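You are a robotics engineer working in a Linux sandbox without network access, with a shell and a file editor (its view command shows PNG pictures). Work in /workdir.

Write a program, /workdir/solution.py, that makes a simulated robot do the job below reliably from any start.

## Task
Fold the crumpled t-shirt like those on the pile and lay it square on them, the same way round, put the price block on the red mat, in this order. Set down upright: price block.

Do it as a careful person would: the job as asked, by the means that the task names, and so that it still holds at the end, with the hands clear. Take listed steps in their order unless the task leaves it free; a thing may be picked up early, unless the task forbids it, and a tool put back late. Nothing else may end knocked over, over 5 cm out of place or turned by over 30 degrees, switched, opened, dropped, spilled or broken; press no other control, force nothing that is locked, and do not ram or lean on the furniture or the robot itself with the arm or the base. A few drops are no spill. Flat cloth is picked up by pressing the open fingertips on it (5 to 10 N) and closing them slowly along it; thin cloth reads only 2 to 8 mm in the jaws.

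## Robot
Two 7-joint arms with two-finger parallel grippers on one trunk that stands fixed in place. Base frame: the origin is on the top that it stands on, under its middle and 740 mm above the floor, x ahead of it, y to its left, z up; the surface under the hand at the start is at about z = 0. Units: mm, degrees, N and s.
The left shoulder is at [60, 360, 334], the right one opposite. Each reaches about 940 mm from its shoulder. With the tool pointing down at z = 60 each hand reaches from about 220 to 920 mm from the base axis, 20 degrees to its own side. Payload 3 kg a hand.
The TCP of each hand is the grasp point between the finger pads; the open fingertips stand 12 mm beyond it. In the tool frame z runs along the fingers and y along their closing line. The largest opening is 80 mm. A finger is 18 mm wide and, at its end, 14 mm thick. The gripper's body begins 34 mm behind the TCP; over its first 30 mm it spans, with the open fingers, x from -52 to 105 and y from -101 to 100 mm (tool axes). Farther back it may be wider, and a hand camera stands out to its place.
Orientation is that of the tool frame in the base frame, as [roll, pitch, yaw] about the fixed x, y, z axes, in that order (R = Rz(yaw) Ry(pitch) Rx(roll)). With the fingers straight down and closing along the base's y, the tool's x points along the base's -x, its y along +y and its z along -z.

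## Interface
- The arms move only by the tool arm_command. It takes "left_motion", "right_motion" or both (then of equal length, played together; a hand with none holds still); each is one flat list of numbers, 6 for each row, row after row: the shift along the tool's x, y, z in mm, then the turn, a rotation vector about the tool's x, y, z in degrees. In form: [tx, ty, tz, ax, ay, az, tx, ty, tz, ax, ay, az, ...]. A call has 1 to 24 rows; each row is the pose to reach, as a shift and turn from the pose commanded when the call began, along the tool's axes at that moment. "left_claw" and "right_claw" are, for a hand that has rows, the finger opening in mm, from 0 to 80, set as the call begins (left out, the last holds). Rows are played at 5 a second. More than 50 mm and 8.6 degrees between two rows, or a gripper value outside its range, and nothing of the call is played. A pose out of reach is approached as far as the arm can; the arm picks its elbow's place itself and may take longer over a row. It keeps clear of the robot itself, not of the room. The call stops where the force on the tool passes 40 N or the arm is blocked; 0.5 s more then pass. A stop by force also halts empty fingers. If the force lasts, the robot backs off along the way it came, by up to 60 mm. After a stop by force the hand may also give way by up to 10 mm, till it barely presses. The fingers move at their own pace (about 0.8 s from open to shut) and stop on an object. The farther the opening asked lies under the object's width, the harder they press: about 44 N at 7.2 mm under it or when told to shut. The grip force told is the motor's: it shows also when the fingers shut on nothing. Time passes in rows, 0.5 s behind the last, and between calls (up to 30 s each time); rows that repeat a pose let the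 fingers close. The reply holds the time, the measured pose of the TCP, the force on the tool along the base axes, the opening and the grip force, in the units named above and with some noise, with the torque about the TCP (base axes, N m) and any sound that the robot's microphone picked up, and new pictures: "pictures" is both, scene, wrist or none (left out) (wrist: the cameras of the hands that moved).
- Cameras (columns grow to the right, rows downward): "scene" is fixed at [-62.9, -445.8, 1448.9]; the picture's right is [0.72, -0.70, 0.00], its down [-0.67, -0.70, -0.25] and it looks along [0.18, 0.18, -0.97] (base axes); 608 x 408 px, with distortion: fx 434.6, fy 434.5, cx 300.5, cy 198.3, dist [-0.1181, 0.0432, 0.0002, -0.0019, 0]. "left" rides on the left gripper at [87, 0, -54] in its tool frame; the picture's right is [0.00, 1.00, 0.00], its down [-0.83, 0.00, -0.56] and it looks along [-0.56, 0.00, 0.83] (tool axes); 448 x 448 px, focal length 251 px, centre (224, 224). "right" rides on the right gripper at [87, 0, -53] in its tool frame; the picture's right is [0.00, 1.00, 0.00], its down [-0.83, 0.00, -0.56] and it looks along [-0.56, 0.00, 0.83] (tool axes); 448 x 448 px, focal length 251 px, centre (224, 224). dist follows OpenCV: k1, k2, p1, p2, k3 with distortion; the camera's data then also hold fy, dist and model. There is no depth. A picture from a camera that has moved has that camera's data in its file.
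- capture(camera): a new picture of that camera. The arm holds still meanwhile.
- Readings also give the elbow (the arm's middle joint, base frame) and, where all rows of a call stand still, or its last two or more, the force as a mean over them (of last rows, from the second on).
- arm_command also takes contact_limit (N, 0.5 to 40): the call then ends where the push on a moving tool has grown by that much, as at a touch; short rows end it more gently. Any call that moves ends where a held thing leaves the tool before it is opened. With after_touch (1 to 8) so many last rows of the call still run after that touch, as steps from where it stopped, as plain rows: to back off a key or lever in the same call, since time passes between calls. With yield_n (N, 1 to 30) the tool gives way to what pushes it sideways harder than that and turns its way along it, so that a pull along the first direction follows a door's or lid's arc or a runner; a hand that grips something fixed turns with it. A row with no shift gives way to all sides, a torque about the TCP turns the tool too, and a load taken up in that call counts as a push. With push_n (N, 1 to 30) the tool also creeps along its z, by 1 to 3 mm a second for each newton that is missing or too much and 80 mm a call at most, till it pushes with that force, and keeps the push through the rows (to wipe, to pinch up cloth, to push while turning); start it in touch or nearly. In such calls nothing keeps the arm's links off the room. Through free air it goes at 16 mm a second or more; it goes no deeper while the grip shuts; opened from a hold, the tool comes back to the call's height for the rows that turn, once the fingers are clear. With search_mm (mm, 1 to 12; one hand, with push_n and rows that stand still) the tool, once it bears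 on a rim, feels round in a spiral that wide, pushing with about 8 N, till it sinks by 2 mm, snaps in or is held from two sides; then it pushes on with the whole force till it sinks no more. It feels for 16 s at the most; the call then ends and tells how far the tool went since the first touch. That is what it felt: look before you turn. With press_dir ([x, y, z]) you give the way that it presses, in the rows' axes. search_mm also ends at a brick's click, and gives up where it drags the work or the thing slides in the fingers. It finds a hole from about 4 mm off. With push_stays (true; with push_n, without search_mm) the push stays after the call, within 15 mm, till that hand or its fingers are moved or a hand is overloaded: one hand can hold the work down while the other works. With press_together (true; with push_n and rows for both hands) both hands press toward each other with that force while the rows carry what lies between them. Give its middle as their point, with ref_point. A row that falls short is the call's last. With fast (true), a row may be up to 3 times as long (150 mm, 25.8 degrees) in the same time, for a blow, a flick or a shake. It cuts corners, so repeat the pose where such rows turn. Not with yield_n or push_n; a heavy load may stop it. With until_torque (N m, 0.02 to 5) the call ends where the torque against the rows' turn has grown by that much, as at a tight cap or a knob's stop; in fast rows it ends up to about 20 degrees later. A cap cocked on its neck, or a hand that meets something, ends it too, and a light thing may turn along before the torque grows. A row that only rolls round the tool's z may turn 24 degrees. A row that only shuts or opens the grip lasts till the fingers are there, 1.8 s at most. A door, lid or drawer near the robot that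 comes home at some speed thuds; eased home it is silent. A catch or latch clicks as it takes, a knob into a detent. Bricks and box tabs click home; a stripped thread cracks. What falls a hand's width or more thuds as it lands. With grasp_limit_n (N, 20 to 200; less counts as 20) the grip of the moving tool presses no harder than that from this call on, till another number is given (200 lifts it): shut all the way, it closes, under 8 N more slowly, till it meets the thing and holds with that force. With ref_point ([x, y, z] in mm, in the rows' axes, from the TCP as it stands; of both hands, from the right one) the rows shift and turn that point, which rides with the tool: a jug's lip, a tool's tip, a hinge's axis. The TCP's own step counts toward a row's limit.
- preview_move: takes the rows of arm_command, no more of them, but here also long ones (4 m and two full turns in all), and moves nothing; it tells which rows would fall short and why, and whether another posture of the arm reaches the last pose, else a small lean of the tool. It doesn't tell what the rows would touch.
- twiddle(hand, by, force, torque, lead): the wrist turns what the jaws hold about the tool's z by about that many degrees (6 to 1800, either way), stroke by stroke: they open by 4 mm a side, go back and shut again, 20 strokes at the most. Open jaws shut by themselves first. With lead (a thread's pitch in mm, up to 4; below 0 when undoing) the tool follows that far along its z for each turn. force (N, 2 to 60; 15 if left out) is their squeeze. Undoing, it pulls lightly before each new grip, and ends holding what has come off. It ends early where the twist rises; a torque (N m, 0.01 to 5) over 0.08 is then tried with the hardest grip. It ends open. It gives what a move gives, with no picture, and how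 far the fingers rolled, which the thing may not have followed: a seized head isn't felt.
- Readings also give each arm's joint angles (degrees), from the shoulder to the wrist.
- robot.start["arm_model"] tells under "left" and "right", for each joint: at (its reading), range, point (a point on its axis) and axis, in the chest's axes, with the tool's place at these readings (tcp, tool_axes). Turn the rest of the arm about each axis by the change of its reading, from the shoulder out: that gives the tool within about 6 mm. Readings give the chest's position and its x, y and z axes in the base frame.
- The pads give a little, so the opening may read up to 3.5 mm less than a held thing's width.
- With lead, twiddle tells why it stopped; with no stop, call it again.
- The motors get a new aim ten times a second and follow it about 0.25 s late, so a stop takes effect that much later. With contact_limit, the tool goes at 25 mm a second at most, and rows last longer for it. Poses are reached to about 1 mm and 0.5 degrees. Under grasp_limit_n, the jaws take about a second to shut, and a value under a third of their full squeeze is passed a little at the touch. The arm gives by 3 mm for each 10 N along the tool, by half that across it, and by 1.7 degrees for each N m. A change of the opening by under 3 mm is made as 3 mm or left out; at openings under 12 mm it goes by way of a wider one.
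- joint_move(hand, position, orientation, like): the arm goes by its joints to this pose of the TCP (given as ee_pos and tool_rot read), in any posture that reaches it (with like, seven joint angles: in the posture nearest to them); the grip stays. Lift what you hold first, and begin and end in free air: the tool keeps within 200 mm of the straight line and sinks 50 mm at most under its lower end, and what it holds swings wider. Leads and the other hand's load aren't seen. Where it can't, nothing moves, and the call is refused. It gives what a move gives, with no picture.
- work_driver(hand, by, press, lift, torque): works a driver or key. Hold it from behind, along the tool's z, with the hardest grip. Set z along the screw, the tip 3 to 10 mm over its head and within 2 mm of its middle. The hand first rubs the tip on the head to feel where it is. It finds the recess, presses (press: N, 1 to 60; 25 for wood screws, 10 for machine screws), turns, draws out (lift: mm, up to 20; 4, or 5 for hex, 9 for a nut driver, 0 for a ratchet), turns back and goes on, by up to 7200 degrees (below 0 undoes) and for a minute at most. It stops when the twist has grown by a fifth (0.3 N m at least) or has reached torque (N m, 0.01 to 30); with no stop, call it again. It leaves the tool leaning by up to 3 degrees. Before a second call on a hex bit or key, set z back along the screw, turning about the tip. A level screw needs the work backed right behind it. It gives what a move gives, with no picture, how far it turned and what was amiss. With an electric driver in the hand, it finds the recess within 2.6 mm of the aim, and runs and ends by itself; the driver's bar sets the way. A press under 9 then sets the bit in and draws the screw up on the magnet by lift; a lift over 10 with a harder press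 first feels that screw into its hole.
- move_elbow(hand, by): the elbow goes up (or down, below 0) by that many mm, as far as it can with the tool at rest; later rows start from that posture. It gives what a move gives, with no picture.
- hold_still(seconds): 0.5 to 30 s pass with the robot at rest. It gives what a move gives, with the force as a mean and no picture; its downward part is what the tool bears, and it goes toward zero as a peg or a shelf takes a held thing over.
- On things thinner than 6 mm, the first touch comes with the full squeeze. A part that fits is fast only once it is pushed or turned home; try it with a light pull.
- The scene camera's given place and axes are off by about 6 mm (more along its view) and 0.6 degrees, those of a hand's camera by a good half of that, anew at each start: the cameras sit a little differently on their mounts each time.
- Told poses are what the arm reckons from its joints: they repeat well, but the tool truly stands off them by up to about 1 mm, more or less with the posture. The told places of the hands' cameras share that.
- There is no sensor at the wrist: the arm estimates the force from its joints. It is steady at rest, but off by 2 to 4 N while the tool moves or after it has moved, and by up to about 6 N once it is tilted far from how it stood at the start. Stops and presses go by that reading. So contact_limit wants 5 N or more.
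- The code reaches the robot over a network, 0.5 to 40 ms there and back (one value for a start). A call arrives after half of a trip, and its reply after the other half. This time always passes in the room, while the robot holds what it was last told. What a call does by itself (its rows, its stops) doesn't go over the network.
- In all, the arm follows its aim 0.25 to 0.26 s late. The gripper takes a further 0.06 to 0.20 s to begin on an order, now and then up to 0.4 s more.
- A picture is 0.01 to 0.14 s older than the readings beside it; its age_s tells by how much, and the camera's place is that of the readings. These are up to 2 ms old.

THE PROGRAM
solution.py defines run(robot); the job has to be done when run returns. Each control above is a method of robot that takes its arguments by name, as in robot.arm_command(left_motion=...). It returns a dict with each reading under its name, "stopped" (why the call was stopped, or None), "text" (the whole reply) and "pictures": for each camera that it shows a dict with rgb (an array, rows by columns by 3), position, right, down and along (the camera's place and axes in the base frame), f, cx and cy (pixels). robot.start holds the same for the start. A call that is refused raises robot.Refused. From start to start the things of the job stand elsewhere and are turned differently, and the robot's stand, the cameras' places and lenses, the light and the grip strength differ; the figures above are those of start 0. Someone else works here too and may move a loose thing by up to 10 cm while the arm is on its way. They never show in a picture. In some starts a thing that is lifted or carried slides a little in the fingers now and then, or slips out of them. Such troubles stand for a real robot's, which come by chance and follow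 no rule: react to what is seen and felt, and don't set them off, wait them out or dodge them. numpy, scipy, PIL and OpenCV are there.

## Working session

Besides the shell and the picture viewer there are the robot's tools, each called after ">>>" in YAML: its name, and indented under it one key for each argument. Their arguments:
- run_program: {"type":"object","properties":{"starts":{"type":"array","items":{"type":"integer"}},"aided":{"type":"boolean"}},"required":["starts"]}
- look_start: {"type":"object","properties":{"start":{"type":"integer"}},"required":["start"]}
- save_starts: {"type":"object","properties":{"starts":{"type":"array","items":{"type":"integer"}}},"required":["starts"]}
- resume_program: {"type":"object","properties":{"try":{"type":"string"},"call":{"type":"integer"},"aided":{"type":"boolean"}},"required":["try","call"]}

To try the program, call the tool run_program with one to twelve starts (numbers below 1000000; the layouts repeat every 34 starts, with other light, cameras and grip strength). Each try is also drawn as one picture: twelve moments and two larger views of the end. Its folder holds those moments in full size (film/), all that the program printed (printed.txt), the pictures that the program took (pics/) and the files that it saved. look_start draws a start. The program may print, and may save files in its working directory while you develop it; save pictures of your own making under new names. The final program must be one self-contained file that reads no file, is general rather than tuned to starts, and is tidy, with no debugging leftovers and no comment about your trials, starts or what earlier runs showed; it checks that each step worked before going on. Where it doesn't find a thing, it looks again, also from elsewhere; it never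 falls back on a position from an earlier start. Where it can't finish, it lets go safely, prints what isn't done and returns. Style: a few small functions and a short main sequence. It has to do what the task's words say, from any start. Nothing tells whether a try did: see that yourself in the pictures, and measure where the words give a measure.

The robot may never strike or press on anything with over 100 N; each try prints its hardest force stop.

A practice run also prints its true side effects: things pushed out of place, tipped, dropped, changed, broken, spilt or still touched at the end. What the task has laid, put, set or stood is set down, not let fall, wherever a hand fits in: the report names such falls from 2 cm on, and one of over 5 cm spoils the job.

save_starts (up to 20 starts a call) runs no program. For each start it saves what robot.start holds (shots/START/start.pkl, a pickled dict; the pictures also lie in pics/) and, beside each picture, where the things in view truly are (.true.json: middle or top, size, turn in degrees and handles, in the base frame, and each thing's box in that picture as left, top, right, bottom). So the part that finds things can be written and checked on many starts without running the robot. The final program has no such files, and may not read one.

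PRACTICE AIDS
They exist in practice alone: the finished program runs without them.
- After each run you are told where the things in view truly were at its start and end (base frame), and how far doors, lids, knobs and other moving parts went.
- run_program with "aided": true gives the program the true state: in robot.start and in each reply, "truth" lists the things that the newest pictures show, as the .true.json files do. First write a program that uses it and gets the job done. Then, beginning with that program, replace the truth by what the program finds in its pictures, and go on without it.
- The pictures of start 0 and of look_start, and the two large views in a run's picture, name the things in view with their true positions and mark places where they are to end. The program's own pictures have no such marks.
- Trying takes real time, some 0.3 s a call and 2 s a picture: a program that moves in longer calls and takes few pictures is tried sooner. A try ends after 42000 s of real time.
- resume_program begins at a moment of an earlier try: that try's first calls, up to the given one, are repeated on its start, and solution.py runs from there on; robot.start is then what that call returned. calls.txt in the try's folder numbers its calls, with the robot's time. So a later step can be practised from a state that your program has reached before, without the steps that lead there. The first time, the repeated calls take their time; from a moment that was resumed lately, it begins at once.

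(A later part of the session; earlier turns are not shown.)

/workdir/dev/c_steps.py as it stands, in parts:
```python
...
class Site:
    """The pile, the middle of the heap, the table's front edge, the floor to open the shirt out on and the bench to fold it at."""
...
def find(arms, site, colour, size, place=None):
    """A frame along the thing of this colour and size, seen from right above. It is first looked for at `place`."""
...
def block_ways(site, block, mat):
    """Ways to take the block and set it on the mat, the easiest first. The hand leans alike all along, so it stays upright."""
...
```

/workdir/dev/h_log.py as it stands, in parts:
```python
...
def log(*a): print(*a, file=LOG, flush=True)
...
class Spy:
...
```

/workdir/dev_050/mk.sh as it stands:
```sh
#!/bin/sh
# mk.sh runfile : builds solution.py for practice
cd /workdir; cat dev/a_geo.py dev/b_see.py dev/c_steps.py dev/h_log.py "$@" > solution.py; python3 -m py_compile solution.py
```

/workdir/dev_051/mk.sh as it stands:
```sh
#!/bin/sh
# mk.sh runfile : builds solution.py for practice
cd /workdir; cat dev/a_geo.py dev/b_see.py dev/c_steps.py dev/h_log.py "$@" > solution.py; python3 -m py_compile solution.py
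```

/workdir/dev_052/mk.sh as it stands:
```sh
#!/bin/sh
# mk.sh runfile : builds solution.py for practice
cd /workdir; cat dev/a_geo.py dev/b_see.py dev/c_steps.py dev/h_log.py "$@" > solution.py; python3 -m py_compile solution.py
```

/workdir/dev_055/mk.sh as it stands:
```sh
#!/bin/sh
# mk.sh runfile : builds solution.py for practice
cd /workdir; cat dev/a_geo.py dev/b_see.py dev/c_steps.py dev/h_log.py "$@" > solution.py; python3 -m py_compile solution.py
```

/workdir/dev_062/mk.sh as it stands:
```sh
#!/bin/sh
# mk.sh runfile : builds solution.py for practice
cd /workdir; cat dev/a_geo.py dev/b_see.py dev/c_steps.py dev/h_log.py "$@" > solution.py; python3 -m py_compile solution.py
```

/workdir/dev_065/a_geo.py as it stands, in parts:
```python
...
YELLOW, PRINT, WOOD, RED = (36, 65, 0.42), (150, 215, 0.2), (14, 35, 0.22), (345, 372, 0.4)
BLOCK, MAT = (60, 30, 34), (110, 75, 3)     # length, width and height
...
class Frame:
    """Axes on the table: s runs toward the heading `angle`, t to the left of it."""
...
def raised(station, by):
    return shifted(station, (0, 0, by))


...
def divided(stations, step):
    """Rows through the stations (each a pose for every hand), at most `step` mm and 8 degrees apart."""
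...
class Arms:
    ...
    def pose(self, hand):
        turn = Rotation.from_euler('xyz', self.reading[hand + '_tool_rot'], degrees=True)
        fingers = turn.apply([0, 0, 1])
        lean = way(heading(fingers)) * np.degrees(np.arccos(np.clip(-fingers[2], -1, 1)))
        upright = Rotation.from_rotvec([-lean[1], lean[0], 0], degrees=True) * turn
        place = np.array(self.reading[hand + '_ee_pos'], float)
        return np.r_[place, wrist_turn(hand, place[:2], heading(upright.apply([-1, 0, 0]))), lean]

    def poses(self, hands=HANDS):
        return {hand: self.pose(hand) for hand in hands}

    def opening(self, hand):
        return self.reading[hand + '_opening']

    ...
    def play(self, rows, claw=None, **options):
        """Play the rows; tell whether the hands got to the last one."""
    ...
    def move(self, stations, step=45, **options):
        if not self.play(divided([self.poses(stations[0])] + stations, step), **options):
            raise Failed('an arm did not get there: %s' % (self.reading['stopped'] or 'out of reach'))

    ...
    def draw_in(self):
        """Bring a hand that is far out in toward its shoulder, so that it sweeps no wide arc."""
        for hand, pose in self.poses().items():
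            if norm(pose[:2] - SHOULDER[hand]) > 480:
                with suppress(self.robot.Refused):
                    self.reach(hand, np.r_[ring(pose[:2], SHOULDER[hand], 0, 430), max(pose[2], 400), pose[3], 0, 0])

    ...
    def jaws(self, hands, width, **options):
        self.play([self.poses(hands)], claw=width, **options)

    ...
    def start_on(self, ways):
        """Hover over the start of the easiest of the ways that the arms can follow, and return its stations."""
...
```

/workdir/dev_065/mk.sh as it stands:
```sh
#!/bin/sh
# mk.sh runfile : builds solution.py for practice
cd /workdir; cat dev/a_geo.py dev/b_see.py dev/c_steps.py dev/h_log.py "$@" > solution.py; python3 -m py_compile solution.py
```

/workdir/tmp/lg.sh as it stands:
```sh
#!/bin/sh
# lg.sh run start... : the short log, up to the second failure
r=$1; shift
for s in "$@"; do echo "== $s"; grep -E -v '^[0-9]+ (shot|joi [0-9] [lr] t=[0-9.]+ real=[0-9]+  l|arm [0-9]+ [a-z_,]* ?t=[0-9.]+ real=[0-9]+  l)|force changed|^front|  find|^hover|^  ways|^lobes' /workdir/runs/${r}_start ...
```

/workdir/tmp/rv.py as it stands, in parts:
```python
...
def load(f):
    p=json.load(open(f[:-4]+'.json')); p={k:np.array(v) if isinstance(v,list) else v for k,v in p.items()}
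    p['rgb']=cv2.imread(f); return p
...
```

```bash
cd /workdir; python3 tmp/fin.py 066; N=2 W=200 sh tmp/lg.sh 066 303 | tail -50
```

```text
== 303
trueblock (352.0, 732.0, 74.0)
truepile (68.0, 590.0, -167.0)
folded [ 73. 587.] -167.5 225x185 top 36
site 467.0 [177. 110.] [65. 0.] 0.0 [[349.0, 733.0]] 
cuffs [11. -3.] [-10. -3.]
hem 314 0.98
flat [67. -0.] 2.0 323 0.992 432.0
 grip 42 -134 -85 37
 grip 326 -180 -85 57
leans 
aside [ 71. -120.] 2.0 [125. 360.]
 grip 42 102 49 41
 grip 326 196 49 80
leans 
aside [ 45. -166.] 0.0 [130. 370.]
strip [ 47. -163.] 0.0 444.0 429 38 71 w 182
strip [ 47. -163.] 0.0 444.0 421 38 -81 w 182
leans [-11, -9]
drift 16 -15 w 196
folded [ 297. -177.] 175.6 233x196 top 22
peep 1 -54 1
peep -1 12 1
folded [ 73. 587.] -167.7 224x185 top 36
folded [ 297. -177.] 175.6 233x198 top 20
stage False (293, '[ -4. 880.] -167.7')
stage True (61, '[-137. 839.] -167.7')
cross (49, '[375. 237.] 269.4', '[ 60. 907.] 265.7', array([240., 497.]), -152)
folded [372. 225.] -96.4 232x193 top 24
draw -152 [-84. -51.] 54
leans [22]
folded [ 60. 906.] -97.4 232x194 top 24
folded [-124. 841.] -160.8 230x198 top 24
landing [0 0]
draw 116 [-22. 45.] 76
leans [-37]
truepile (86.0, 557.0, -170.0)
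folded [ 77. 574.] -166.3 230x215 top 62
square [-102. -88.] [105. 110.]
trueblock (351.0, 729.0, 74.0)
trueblock (380.0, 593.0, -3.0)
trueblock (373.0, 604.0, 148.0)
216 arm 5 contact_limit t=408.8 STOP row 4 (left hand): the held thing left the tool; the commanded pose is l(377 572 31) F0 o0.0 j17,8,156,-24 r(330 -640 480) F1 o79.9 j-37,0,134,-11
FAILED move_block the block is not in sight
FAILED move_block the block is not in sight
FAILED move_block the block is not in sight
FAILED move_block the block is not in sight
```

View /workdir/tmp/v.jpg

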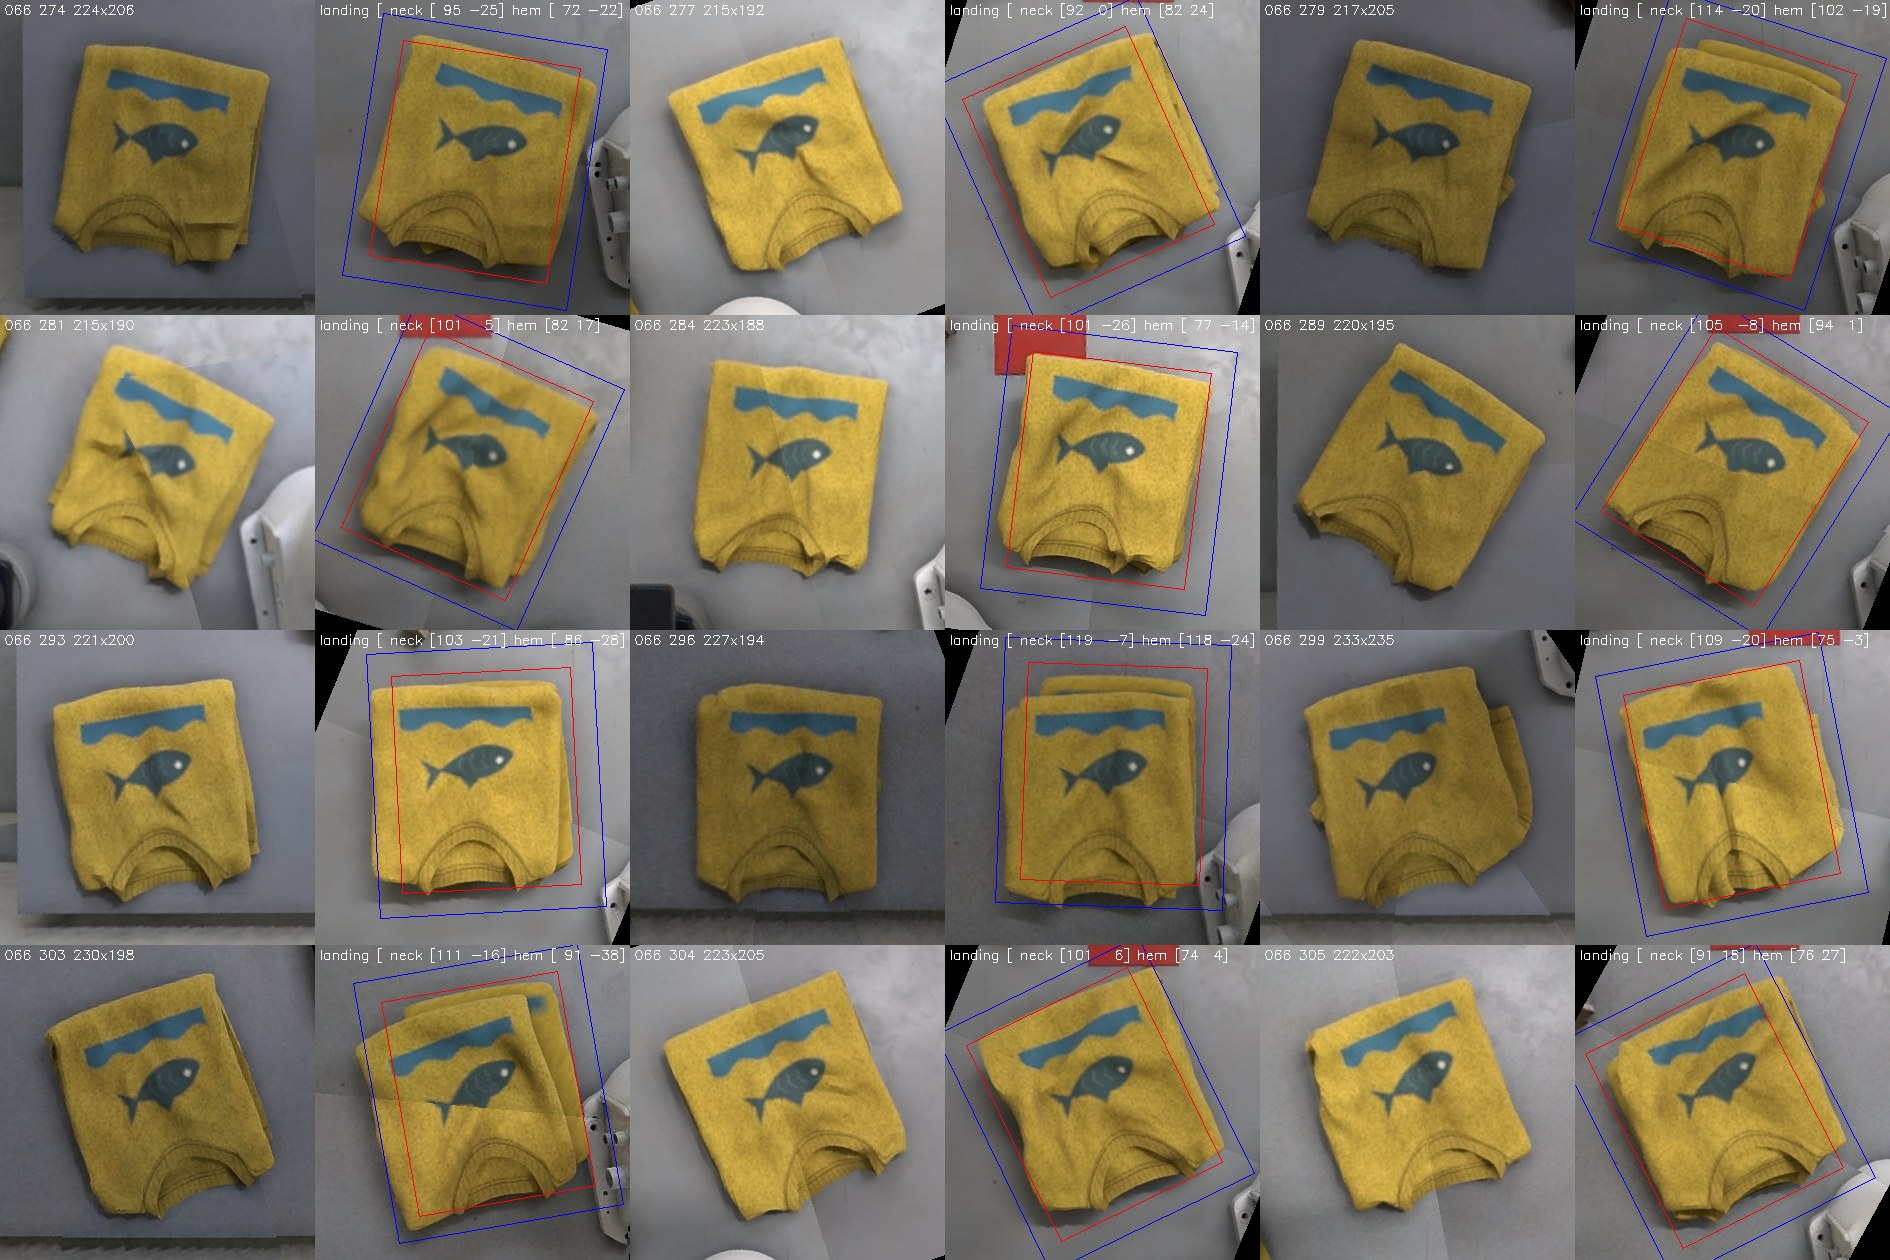

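```bash
cd /workdir; grep -n -A48 '^square' runs/066_start303/log.txt | cut -c1-230; echo; grep -n -A40 '^square' runs/063_start225/log.txt | grep -v shot | cut -c1-230
```

```text
241:square [-102.  -88.] [105. 110.]
242-197 joi 0 l t=382.8 real=2053  l(330 640 480) F0 o79.9 j-37,0,135,-11 r(330 -640 480) F1 o79.9 j-37,0,134,-11
243-198 shot left [([[2, 534, 51], [-22, 623, 50], [31, 666, 35], [103, 536, 50]], [-26.0, 553.0, 43.0], 0.28, 83.0)]
244-199 shot right [([[2, 534, 51], [-22, 623, 50], [31, 666, 35], [103, 536, 50]], [-26.0, 553.0, 43.0], 0.28, 83.0)]
245-200 joi 0 l t=385.6 real=2056  l(330 230 450) F0 o79.9 j-45,1,140,-6 r(330 -640 480) F1 o79.9 j-37,0,134,-11
246-201 joi 0 r t=388.3 real=2058  l(330 230 450) F0 o79.9 j-45,1,140,-6 r(330 -230 450) F0 o79.9 j-45,1,140,-6
247-202 shot left [([[2, 534, 51], [-22, 623, 50], [31, 666, 35], [103, 536, 50]], [-26.0, 553.0, 43.0], 0.28, 83.0)]
248-203 shot right [([[2, 534, 51], [-22, 623, 50], [31, 666, 35], [103, 536, 50]], [-26.0, 553.0, 43.0], 0.28, 83.0)]
249-204 joi 0 l t=391.1 real=2061  l(393 605 240) F1 o79.9 j-6,-2,138,2 r(330 -230 450) F0 o79.9 j-45,1,140,-6
250-205 joi 0 r t=393.8 real=2063  l(394 604 240) F1 o79.9 j-6,-2,138,2 r(330 -640 480) F1 o79.9 j-37,0,134,-11
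251-206 shot left [([[2, 534, 51], [-22, 623, 50], [31, 666, 35], [103, 536, 50]], [-26.0, 553.0, 43.0], 0.28, 83.0)]
252-  find (110, 75, 3) [370. 580.] [('[377. 572.] 90.0', 109, 74)]
253-207 joi 0 l t=395.3 real=2064  l(366 762 240) F0 o79.9 j8,-1,120,2 r(330 -640 480) F1 o79.9 j-37,0,134,-11
254-208 shot left [([[2, 534, 51], [-22, 623, 50], [31, 666, 35], [103, 536, 50]], [-26.0, 553.0, 43.0], 0.28, 83.0)]
255-  find (60, 30, 34) [349. 733.] [('[354. 729.] 163.6', 61, 31)]
256-209 joi 0 l t=398.3 real=2067  l(354 729 204) F0 o79.9 j-1,0,141,0 r(330 -640 480) F1 o79.9 j-37,0,134,-11
257-211 arm 3  t=399.5 real=2068  l(354 729 106) F-1 o79.9 j12,0,142,0 r(330 -640 480) F1 o79.9 j-37,0,134,-11
258-212 shot left [([[2, 534, 51], [-22, 623, 50], [31, 666, 35], [103, 536, 50]], [-26.0, 553.0, 43.0], 0.28, 83.0)]
259-hover [ 1. -1.]
260-213 arm 5 contact_limit t=403.4 real=2071  l(354 728 25) F1 o79.9 j25,0,140,1 r(330 -640 480) F1 o79.9 j-37,0,134,-11
261-trueblock (351.0, 729.0, 74.0)
262-214 arm 1 grasp_limit_n t=404.7 real=2072  l(354 728 25) F1 o30.0 j25,0,140,1 r(330 -640 480) F1 o79.9 j-37,0,134,-11
263-trueblock (380.0, 593.0, -3.0)
264-215 arm 13  t=407.8 real=2075  l(377 572 44) F-1 o30.0 j15,12,156,-20 r(330 -640 480) F1 o79.9 j-37,0,134,-11
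265-trueblock (373.0, 604.0, 148.0)
266-216 arm 5 contact_limit t=408.8 real=2076 STOP row 4 (left hand): the held thing left the tool; the commanded pose is l(377 572 31) F0 o0.0 j17,8,156,-24 r(330 -640 480) F1 o79.9 j-37,0,134,-11
267-217 arm 1  t=410.2 real=2077  l(377 572 31) F0 o79.9 j17,8,156,-24 r(330 -640 480) F1 o79.9 j-37,0,134,-11
268-218 arm 5  t=411.7 real=2078  l(377 571 158) F-1 o79.9 j-9,25,159,8 r(330 -640 480) F1 o79.9 j-37,0,134,-11
269-219 joi 0 l t=415.7 real=2080  l(402 595 240) F1 o79.9 j-6,5,138,3 r(330 -640 480) F1 o79.9 j-37,0,134,-11
270-220 shot left [([[2, 534, 51], [-22, 623, 50], [31, 666, 35], [103, 536, 50]], [-26.0, 553.0, 43.0], 0.28, 83.0)]
271-  find (60, 30, 34) [377. 572.] [('[374. 603.] 57.5', 45, 34)]
272-221 joi 0 l t=416.8 real=2081  l(397 629 240) F0 o79.9 j-4,2,135,2 r(330 -640 480) F1 o79.9 j-37,0,134,-11
273-222 shot left [([[2, 534, 51], [-22, 623, 50], [31, 666, 35], [103, 536, 50]], [-26.0, 553.0, 43.0], 0.28, 83.0)]
274-  find (60, 30, 34) [374. 603.] [('[376. 602.] 57.1', 40, 34)]
275-223 shot left [([[2, 534, 51], [-22, 623, 50], [31, 666, 35], [103, 536, 50]], [-26.0, 553.0, 43.0], 0.28, 83.0)]
276-  find (60, 30, 34) [376. 602.] [('[376. 602.] 57.5', 40, 34)]
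277-224 joi 0 l t=420.8 real=2085  l(400 640 480) F0 o79.9 j-27,7,127,-9 r(330 -640 480) F1 o79.9 j-37,0,134,-11
278-225 joi 0 r t=421.8 real=2086  l(400 640 480) F0 o79.9 j-27,7,127,-9 r(400 -641 481) F1 o79.9 j-27,7,127,-9
279-226 shot left [([[2, 534, 51], [-22, 623, 50], [31, 666, 35], [103, 536, 50]], [-26.0, 553.0, 43.0], 0.28, 83.0)]
280-227 shot right [([[2, 534, 51], [-22, 623, 50], [31, 666, 35], [103, 536, 50]], [-26.0, 553.0, 43.0], 0.28, 83.0)]
281-228 joi 0 l t=424.4 real=2088  l(400 230 450) F-1 o79.9 j-33,4,133,-5 r(400 -640 480) F2 o79.9 j-27,7,127,-9
282-229 joi 0 r t=427.0 real=2090  l(400 230 450) F-1 o79.9 j-33,4,133,-5 r(400 -230 450) F0 o79.9 j-33,4,133,-5
283-230 shot left [([[2, 534, 51], [-22, 623, 50], [31, 666, 35], [103, 536, 50]], [-26.0, 553.0, 43.0], 0.28, 83.0)]
284-231 shot right [([[2, 534, 51], [-22, 623, 50], [31, 666, 35], [103, 536, 50]], [-26.0, 553.0, 43.0], 0.28, 83.0)]
285-232 joi 0 l t=429.8 real=2093  l(391 625 240) F0 o79.9 j-5,-5,136,2 r(400 -230 450) F0 o79.9 j-33,4,133,-5
286-233 joi 0 r t=432.2 real=2095  l(392 624 240) F0 o79.9 j-5,-5,136,2 r(330 -640 480) F1 o79.9 j-37,0,135,-11
287-234 shot left [([[2, 534, 51], [-22, 623, 50], [31, 666, 35], [103, 536, 50]], [-26.0, 553.0, 43.0], 0.28, 83.0)]
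288-  find (60, 30, 34) [369. 599.] [('[376. 602.] 56.3', 42, 34)]
289-235 joi 0 l t=433.1 real=2096  l(399 628 240) F0 o79.9 j-3,-4,135,2 r(330 -640 480) F1 o79.9 j-37,0,135,-11

193:square [-109.  -99.] [108.  94.]
194-158 joi 0 l t=296.0 real=1407  l(330 640 480) F-1 o79.9 j-37,4,135,-8 r(330 -640 480) F-2 o79.8 j-37,0,135,-11
197-161 joi 0 l t=298.9 real=1410  l(330 230 450) F0 o79.9 j-45,1,140,-6 r(330 -640 480) F-2 o79.8 j-37,0,135,-11
198-162 joi 0 r t=301.6 real=1411  l(330 230 450) F0 o79.9 j-45,1,140,-6 r(330 -230 450) F-1 o79.8 j-44,1,140,-6
201-165 joi 0 l t=304.1 real=1414  l(446 556 240) F2 o79.9 j-3,-3,135,3 r(330 -230 450) F0 o79.8 j-44,1,140,-6
202-166 joi 0 r t=306.8 real=1415  l(447 556 240) F1 o79.9 j-3,-3,135,3 r(330 -640 480) F0 o79.8 j-37,0,134,-11
204-  find (110, 75, 3) [420. 534.] [('[424. 523.] 90.0', 108, 74)]
205-168 joi 0 l t=308.1 real=1417  l(411 698 240) F-1 o79.9 j4,0,124,2 r(331 -640 480) F0 o79.8 j-37,0,134,-11
207-  find (60, 30, 34) [390. 671.] [('[391. 667.] 150.3', 62, 31)]
208-170 joi 0 l t=310.9 real=1420  l(417 651 199) F1 o79.9 j2,-17,136,-23 r(330 -640 480) F0 o79.8 j-37,0,134,-11
209-172 arm 3  t=312.0 real=1420  l(418 651 99) F1 o79.9 j16,-22,137,-21 r(330 -640 480) F-1 o79.8 j-37,0,134,-11
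211-hover [-2. -1.]
212-174 arm 5 contact_limit t=315.8 real=1423  l(391 666 25) F1 o79.9 j27,-22,138,-21 r(330 -640 480) F-1 o79.8 j-37,0,134,-11
213-175 arm 1 grasp_limit_n t=317.9 real=1425  l(391 666 25) F1 o30.0 j27,-22,138,-21 r(330 -640 480) F-1 o79.8 j-37,0,134,-11
214-trueblock (425.0, 533.0, -5.0)
215-176 arm 13  t=321.0 real=1427  l(424 509 45) F-1 o29.4 j17,-28,151,-67 r(330 -640 480) F-1 o79.8 j-37,0,134,-11
216-trueblock (425.0, 533.0, -92.0)
217-177 arm 5 contact_limit t=322.3 real=1428 STOP row 4 (left hand): force changed by as much as was asked; the commande l(424 508 37) F0 o29.3 j19,-29,150,-69 r(330 -640 480) F-1 o79.8 j-37,0,134,-11
218-178 arm 1  t=323.5 real=1429  l(424 509 37) F0 o79.8 j19,-29,150,-70 r(330 -640 480) F-1 o79.8 j-37,0,134,-11
219-179 arm 5  t=325.0 real=1430  l(423 509 159) F0 o79.8 j-8,-26,157,-50 r(330 -640 480) F-1 o79.8 j-37,0,134,-11
220-180 joi 0 l t=327.5 real=1431  l(451 544 240) F0 o79.8 j-4,-9,135,2 r(330 -640 480) F-1 o79.8 j-37,0,134,-11
222-  find (60, 30, 34) [424. 523.] [('[426. 534.] 83.2', 41, 35)]
223-182 joi 0 l t=328.3 real=1433  l(452 554 240) F0 o79.8 j-3,-10,134,2 r(330 -640 480) F-1 o79.8 j-37,0,134,-11
225-  find (60, 30, 34) [426. 534.] [('[426. 533.] 83.7', 39, 35)]
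227-  find (60, 30, 34) [426. 533.] [('[426. 533.] 83.7', 39, 35)]
228-185 joi 0 l t=332.4 real=1436  l(400 640 480) F-1 o79.8 j-27,7,127,-8 r(330 -640 480) F-1 o79.8 j-37,0,134,-11
229-186 joi 0 r t=333.5 real=1436  l(400 640 480) F-1 o79.8 j-27,7,127,-8 r(400 -640 480) F-1 o79.8 j-27,6,127,-9
232-189 joi 0 l t=336.1 real=1438  l(400 230 450) F1 o79.8 j-33,4,133,-5 r(400 -640 480) F-2 o79.8 j-27,6,127,-9
233-190 joi 0 r t=338.6 real=1440  l(399 230 450) F1 o79.8 j-33,4,133,-5 r(400 -230 450) F-2 o79.8 j-33,4,133,-5
```

```bash
cd /workdir; grep -n -B16 -A3 '^truepile (86' runs/066_start303/log.txt | cut -c1-230; cat runs/066_start303/calls.txt | sed -n 205,222p | cut -c1-400; ls runs/066_start303/film; grep -l "held thing left" runs/*/log.txt | wc -l;  grep -c "^on mat" runs/*/log.txt | grep -v ':0' | wc -l
```

```text
216-178 arm 9 push_n t=351.9 real=1788  l(5 902 23) F9 o79.9 j32,0,126,0 r(330 -640 480) F2 o79.9 j-37,0,134,-11
217-179 arm 14 push_n t=355.3 real=1858  l(-159 891 22) F13 o79.9 j36,11,121,-16 r(330 -640 480) F2 o79.9 j-37,0,134,-11
218-180 arm 3  t=356.4 real=1870  l(-160 889 98) F0 o79.9 j24,11,126,-15 r(330 -640 480) F2 o79.9 j-37,0,134,-11
219-181 joi 0 l t=358.5 real=1872  l(-108 883 330) F-1 o79.9 j10,-2,103,0 r(330 -640 480) F2 o79.9 j-37,0,134,-11
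220-182 shot left [([[-188, 775, 10], [-205, 862, 8], [-154, 912, 13], [-90, 796, 9]], [-226.0, 799.0, 2.0], 0.3, 39.0)]
221-183 joi 0 l t=360.0 real=1873  l(-185 861 330) F0 o79.9 j0,-7,121,-16 r(330 -640 480) F2 o79.9 j-37,0,134,-11
222-184 shot left [([[-188, 775, 10], [-205, 862, 8], [-154, 912, 13], [-90, 796, 9]], [-226.0, 799.0, 2.0], 0.3, 39.0)]
223-folded [-124.  841.] -160.8 230x198 top 24
224-landing [0 0]
225-draw 116 [-22.  45.] 76
226-  ways [('l', 68, 18), ('l', 101, 58), ('r', 902, 829)] 
227-185 joi 0 l t=362.4 real=1875  l(-61 779 122) F1 o79.9 j15,-32,137,-29 r(330 -640 480) F1 o79.9 j-37,0,134,-11
228-187 arm 11  t=365.2 real=1894  l(-62 779 21) F6 o76.2 j32,-29,134,-24 r(330 -640 480) F1 o79.9 j-37,0,134,-11
229-188 arm 1  t=366.0 real=1902  l(-62 779 21) F6 o76.2 j32,-29,134,-24 r(330 -640 480) F1 o79.9 j-37,0,134,-11
230-189 arm 6  t=368.2 real=1939  l(-88 807 23) F11 o7.3 j34,-28,129,-23 r(330 -640 480) F1 o79.9 j-37,0,134,-11
231-leans [-37]
232:truepile (86.0, 557.0, -170.0)
233-190 arm 16  t=372.0 real=2004  l(115 534 72) F2 o6.6 j-1,-18,169,-14 r(330 -640 480) F1 o79.9 j-37,0,134,-11
234-191 arm 8  t=374.5 real=2044  l(143 538 108) F0 o30.7 j-7,-16,167,-9 r(330 -640 480) F1 o79.9 j-37,0,134,-11
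235-192 arm 4  t=375.9 real=2047  l(142 538 179) F0 o79.9 j-19,-12,164,-10 r(330 -640 480) F1 o79.9 j-37,0,134,-11
205 393.8 s joint_move
206 393.8 s capture
207 395.3 s joint_move
208 395.3 s capture
209 398.3 s joint_move
210 398.4 s preview_move
211 399.5 s arm_command
212 399.6 s capture
213 403.4 s arm_command
214 404.7 s arm_command
215 407.8 s arm_command
216 408.8 s arm_command
217 410.2 s arm_command
218 411.7 s arm_command
219 415.7 s joint_move
220 415.8 s capture
221 416.8 s joint_move
222 416.8 s capture
00_0s.png
01_27s.png
02_66s.png
03_95s.png
04_123s.png
05_178s.png
06_224s.png
07_318s.png
08_398s.png
09_495s.png
10_684s.png
11_747s.png
8
135
```

```bash
cd /workdir; cat > tmp/blk.py <<'E'
import glob,re,numpy as np
n=0
for f in sorted(glob.glob('runs/*/log.txt')):
    L=open(f).read().split('\n'); idx=[i for i,l in enumerate(L) if 'grasp_limit_n' in l]
    for i in idx:
        n+=1
        seg=L[i-1:i+9]; txt='\n'.join(seg)
        tb=[eval(l[9:]) for l in L[i+1:i+6] if l.startswith('trueblock')]
        arm=[l for l in L[i+1:i+7] if re.match(r'\d+ arm',l)]
        h=[m for m in re.findall(r'([lr])\((-?\d+) (-?\d+) (-?\d+)\) F(-?\d+) o([\d.]+)',arm[0]) if float(m[3])<100] if arm else []
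        off=np.hypot(tb[0][0]-int(h[0][1]),tb[0][1]-int(h[0][2])) if tb and h else -1
        if 'STOP' in txt or off>7 or (h and abs(float(h[0][5])-30)>1): print(f[5:-8],'off %.0f'%off,h[:1],[re.search(r'STOP.{0,60}',l).group() for l in seg if 'STOP' in l],tb[:3])
print(n)
E
python3 tmp/blk.py | cut -c1-260; python3 - <<'E'
import json,glob
f=sorted(glob.glob('/workdir/shots/*/pics/*true.json'))[0]
print([t for g in glob.glob('/workdir/shots/0/pics/*true.json') for t in (lambda d: d if isinstance(d,list) else d.get('things',d))(json.load(open(g))) if 'block' in str(t)][:1])
E
```

```text
028_start12 off -1 [('l', '426', '225', '43', '0', '59.9')] [] []
028_start9 off -1 [('l', '451', '294', '24', '0', '80.0')] [] []
045_start5 off 2 [('l', '375', '574', '43', '-2', '60.0')] [] [(377.0, 573.0, 0.0), (376.0, 572.0, 0.0)]
046_start41 off 3 [('l', '374', '576', '44', '-1', '60.2')] [] [(377.0, 576.0, 1.0), (376.0, 576.0, 2.0)]
046_start49 off 1 [('r', '25', '-574', '44', '-2', '30.2')] ['STOP row 3 (right hand): force changed by as much as was asked; '] [(24.0, -574.0, -1.0), (25.0, -574.0, 0.0), (25.0, -574.0, -1.0)]
046_start51 off 0 [('l', '373', '575', '44', '-1', '60.1')] [] [(373.0, 575.0, -180.0), (374.0, 575.0, -180.0)]
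049_start70 off -1 [('l', '382', '768', '25', '0', '79.6')] [] []
049_start75 off 2 [('l', '375', '572', '44', '-2', '60.1')] [] [(377.0, 572.0, 0.0), (376.0, 571.0, 0.0)]
050_start104 off -1 [('l', '383', '767', '25', '0', '80.1')] [] []
050_start107 off 2 [('l', '374', '574', '44', '1', '60.0')] [] [(376.0, 574.0, 0.0), (377.0, 575.0, 1.0)]
050_start109 off 1 [('l', '376', '574', '44', '-1', '60.1')] [] [(377.0, 574.0, 0.0), (377.0, 574.0, 0.0)]
050_start112 off 1 [('l', '424', '226', '43', '1', '60.0')] [] [(425.0, 226.0, 0.0), (425.0, 226.0, 0.0)]
050_start119 off 1 [('l', '376', '574', '44', '1', '60.0')] [] [(375.0, 575.0, -180.0), (375.0, 575.0, -180.0)]
051_start107 off -1 [('l', '389', '743', '25', '2', '80.0')] [] []
051_start107 off 1 [('l', '374', '573', '44', '2', '60.0')] [] [(375.0, 574.0, -1.0), (375.0, 574.0, -1.0)]
051_start109 off 3 [('l', '375', '574', '44', '0', '60.1')] [] [(378.0, 574.0, 1.0), (378.0, 574.0, 1.0)]
051_start111 off 1 [('l', '423', '124', '44', '0', '60.1')] [] [(424.0, 124.0, 0.0), (425.0, 125.0, 0.0)]
051_start119 off 0 [('l', '376', '574', '44', '0', '60.0')] [] [(376.0, 574.0, -180.0), (375.0, 574.0, -180.0)]
052_start107 off 2 [('l', '374', '573', '44', '1', '60.0')] [] [(376.0, 573.0, 0.0), (376.0, 574.0, 0.0)]
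052_start109 off 0 [('l', '376', '573', '44', '0', '60.1')] [] [(376.0, 573.0, 0.0), (376.0, 575.0, 0.0)]
052_start111 off 0 [('l', '423', '124', '43', '0', '60.1')] [] [(423.0, 124.0, 0.0), (424.0, 124.0, 0.0)]
052_start119 off 1 [('l', '376', '574', '44', '0', '60.0')] [] [(375.0, 574.0, -179.0), (375.0, 575.0, -180.0)]
052_start89 off -1 [('l', '388', '665', '24', '0', '80.0')] [] []
053_start129 off 1 [('l', '324', '571', '44', '-1', '60.0')] [] [(323.0, 572.0, 0.0), (324.0, 572.0, 0.0)]
053_start130 off 1 [('l', '375', '575', '45', '-1', '59.9')] [] [(376.0, 575.0, -180.0), (376.0, 575.0, -180.0)]
053_start134 off 1 [('l', '375', '576', '43', '-1', '60.1')] [] [(376.0, 575.0, -180.0), (377.0, 576.0, -180.0)]
053_start144 off 57 [('r', '18', '-602', '50', '2', '0.0')] ['STOP row 13 (right hand): the held thing left the tool; the comm'] [(16.0, -659.0, 1.0), (15.0, -660.0, 0.0)]
054_start138 off 0 [('l', '376', '575', '45', '-1', '30.0')] ['STOP row 5 (left hand): force changed by as much as was asked; t'] [(376.0, 575.0, -180.0), (376.0, 575.0, -180.0)]
054_start141 off -1 [('l', '389', '741', '24', '0', '79.9')] [] []
054_start141 off 1 [('l', '375', '574', '44', '-1', '60.1')] [] [(376.0, 574.0, 0.0), (376.0, 574.0, -1.0)]
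054_start143 off 2 [('l', '375', '575', '43', '-3', '59.8')] [] [(377.0, 575.0, -1.0), (377.0, 576.0, 0.0)]
054_start145 off 0 [('l', '420', '125', '44', '0', '60.2')] [] [(420.0, 125.0, 0.0), (422.0, 126.0, 0.0)]
054_start152 off -1 [('r', '72', '-713', '29', '0', '79.7')] [] []
055_start153 off 1 [('l', '374', '574', '44', '0', '60.0')] [] [(375.0, 574.0, -180.0), (376.0, 574.0, -180.0)]
055_start157 off 12 [('l', '424', '509', '44', '0', '29.2')] [] [(424.0, 521.0, -1.0)]
055_start160 off 1 [('l', '374', '571', '44', '1', '60.1')] [] [(373.0, 571.0, -179.0), (373.0, 572.0, -180.0)]
062_start175 off 1 [('l', '375', '575', '44', '-2', '60.0')] [] [(376.0, 575.0, 0.0), (376.0, 575.0, 0.0)]
062_start177 off 1 [('l', '376', '574', '43', '0', '60.0')] [] [(376.0, 575.0, 0.0), (376.0, 574.0, 0.0)]
062_start187 off 0 [('l', '375', '575', '44', '2', '60.1')] [] [(375.0, 575.0, -180.0), (375.0, 575.0, -180.0)]
062_start198 off 1 [('l', '376', '574', '44', '0', '60.0')] [] [(377.0, 574.0, -180.0), (376.0, 574.0, -180.0)]
062_start202 off 0 [('l', '376', '575', '44', '2', '60.0')] [] [(376.0, 575.0, 179.0), (376.0, 574.0, -180.0)]
063_start209 off 1 [('l', '375', '574', '44', '3', '60.0')] [] [(376.0, 573.0, -1.0), (377.0, 574.0, 0.0)]
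063_start225 off 24 [('l', '424', '509', '45', '-1', '29.4')] ['STOP row 4 (left hand): force changed by as much as was asked; t'] [(425.0, 533.0, -5.0), (425.0, 533.0, -92.0)]
063_start236 off 1 [('l', '376', '574', '44', '0', '60.1')] [] [(375.0, 575.0, -180.0), (375.0, 575.0, -180.0)]
064_start243 off -1 [('l', '391', '742', '59', '-3', '20.0')] [] []
064_start243 off 1 [('l', '375', '573', '44', '-2', '60.0')] [] [(376.0, 573.0, 0.0), (377.0, 573.0, 0.0)]
064_start245 off 2 [('l', '375', '574', '44', '-2', '60.3')] [] [(377.0, 574.0, -1.0), (377.0, 572.0, -1.0)]
064_start265 off 2 [('l', '327', '572', '45', '-1', '60.2')] [] [(325.0, 573.0, -2.0), (325.0, 573.0, -1.0)]
064_start270 off 1 [('l', '373', '573', '45', '-2', '60.1')] [] [(374.0, 572.0, -180.0), (374.0, 573.0, -180.0)]
066_start277 off 2 [('l', '374', '575', '44', '-2', '60.0')] [] [(376.0, 574.0, 0.0), (377.0, 575.0, 0.0)]
066_start279 off -1 [('l', '371', '683', '60', '-3', '19.9')] [] []
066_start281 off 1 [('l', '424', '125', '44', '0', '60.1')] [] [(423.0, 126.0, 0.0), (423.0, 126.0, 0.0)]
066_start289 off -1 [('l', '324', '787', '59', '-2', '20.0')] [] []
066_start289 off 2 [('l', '373', '574', '43', '-2', '60.1')] [] [(375.0, 574.0, -179.0), (376.0, 575.0, -179.0)]
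066_start299 off 60 [('l', '328', '608', '44', '-1', '33.6')] ['STOP row 12 (left hand): the held thing left the tool; the comma'] [(304.0, 663.0, -1.0)]
066_start299 off 0 [('l', '326', '573', '44', '-2', '60.0')] [] [(326.0, 573.0, 0.0), (325.0, 573.0, 0.0)]
066_start303 off 21 [('l', '377', '572', '44', '-1', '30.0')] ['STOP row 4 (left hand): the held thing left the tool; the comman'] [(380.0, 593.0, -3.0), (373.0, 604.0, 148.0)]
066_start304 off 0 [('l', '375', '574', '43', '-2', '59.3')] ['STOP row 5 (left hand): force changed by as much as was asked; t'] [(375.0, 574.0, -180.0)]
150
[{'name': 'price block', 'centre': [71.0, -716.0, 17.0], 'size': [60.0, 30.0, 34.0], 'yaw': -60.0, 'tilt': 0, 'foot_top_z': [0.0, 34.0], 'box': [377, 330, 399, 346]}]
```

```bash
cd /workdir; python3 - <<'E'
import glob,cv2,numpy as np,re
ims=[]
for d,calls in (('runs/066_start303',(208,212,220,222)),('runs/063_start225',(169,173,181,183))):
    L=open(d+'/log.txt').read().split('\n'); fs=sorted(f for f in glob.glob(d+'/pics/*.png') if '/000_' not in f)
    shots=[int(l.split()[0]) for l in L if re.match(r'\d+ shot',l)]
    ims.append(np.hstack([cv2.imread(fs[shots.index(c)]) for c in calls]))
cv2.imwrite('tmp/v.jpg',np.vstack(ims))
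E
```

```text
(no output)
```

View /workdir/tmp/v.jpg

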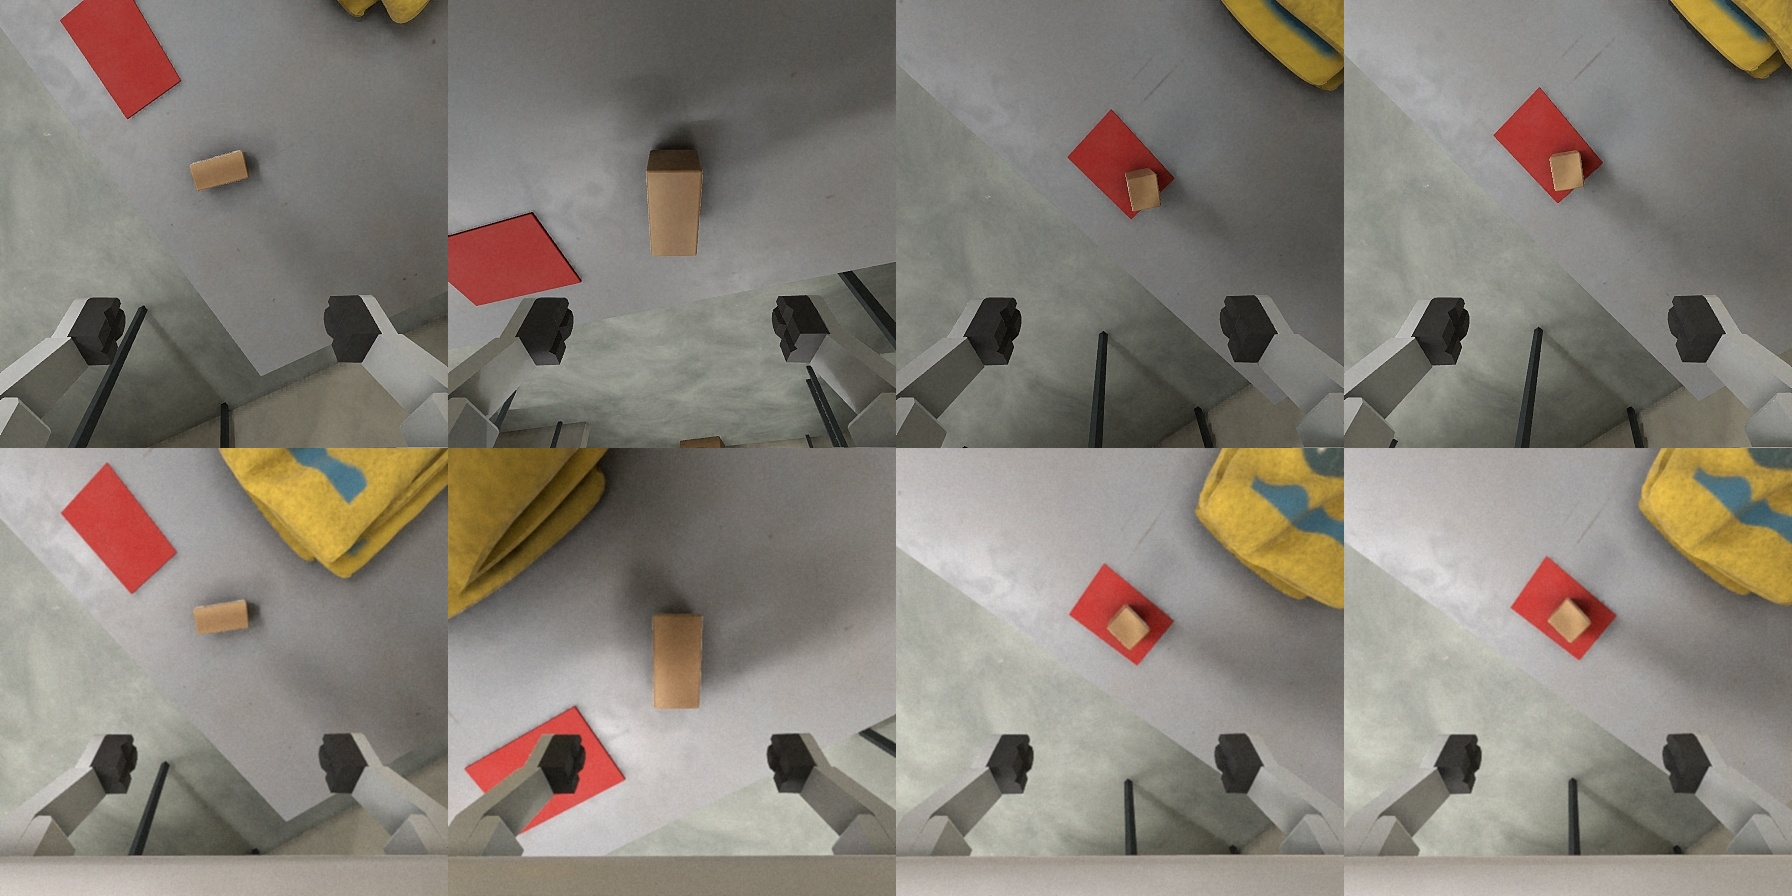

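```bash
cd /workdir; cat > dev/r13.py <<'E'


def tb(robot):
    t = robot.truth['price block']; return t['centre'], t['yaw'], t['tilt']

def run(robot):
    robot = Spy(robot); arms = Arms(robot); arms.draw_in(); site = Site(arms)
    mat, block = find(arms, site, RED, MAT), find(arms, site, WOOD, BLOCK, *site.blocks)
    home = block
    for k in range(8):
        goal = home if k % 2 else mat
        hover, take, *carry, put, away = arms.start_on(block_ways(site, block, goal))
        hand, = take
        arms.move([hover], claw=80); arms.move([take], 20, contact_limit=15)
        arms.jaws([hand], 0, grasp_limit_n=30)
        if arms.opening(hand) > 20:
            arms.move(carry[:1], 25); arms.shots([hand]); log('T lift', tb(robot))
            ok = arms.play(divided(carry, 25)); arms.shots([hand]); c, yaw, tilt = tb(robot)
            off = norm(np.subtract(c[:2], arms.pose(hand)[:2])); log('T carried', ok, tb(robot), arms.pose(hand).round(), round(off), arms.opening(hand))
            if not ok or off > 6 or tilt > 4: print(k, 'carried', ok, tb(robot), arms.pose(hand).round(), round(off), arms.opening(hand))
            ok = arms.play(divided([arms.poses([hand]), {hand: np.r_[arms.pose(hand)[:2], put[hand][2] - 3 * (k % 2), arms.pose(hand)[3:]]}], 4), contact_limit=20); log('T put', ok, tb(robot))
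        arms.jaws([hand], 80); arms.move([raised(arms.poses([hand]), 90)], 30); arms.shots([hand])
        c, yaw, tilt = tb(robot); log('T free', tb(robot))
        if tilt > 10: print(k, 'TIPPED', tb(robot)); break
        block = Frame(c[:2], yaw)
E
sh dev/mk.sh dev/r13.py
```

```text
(no output)
```

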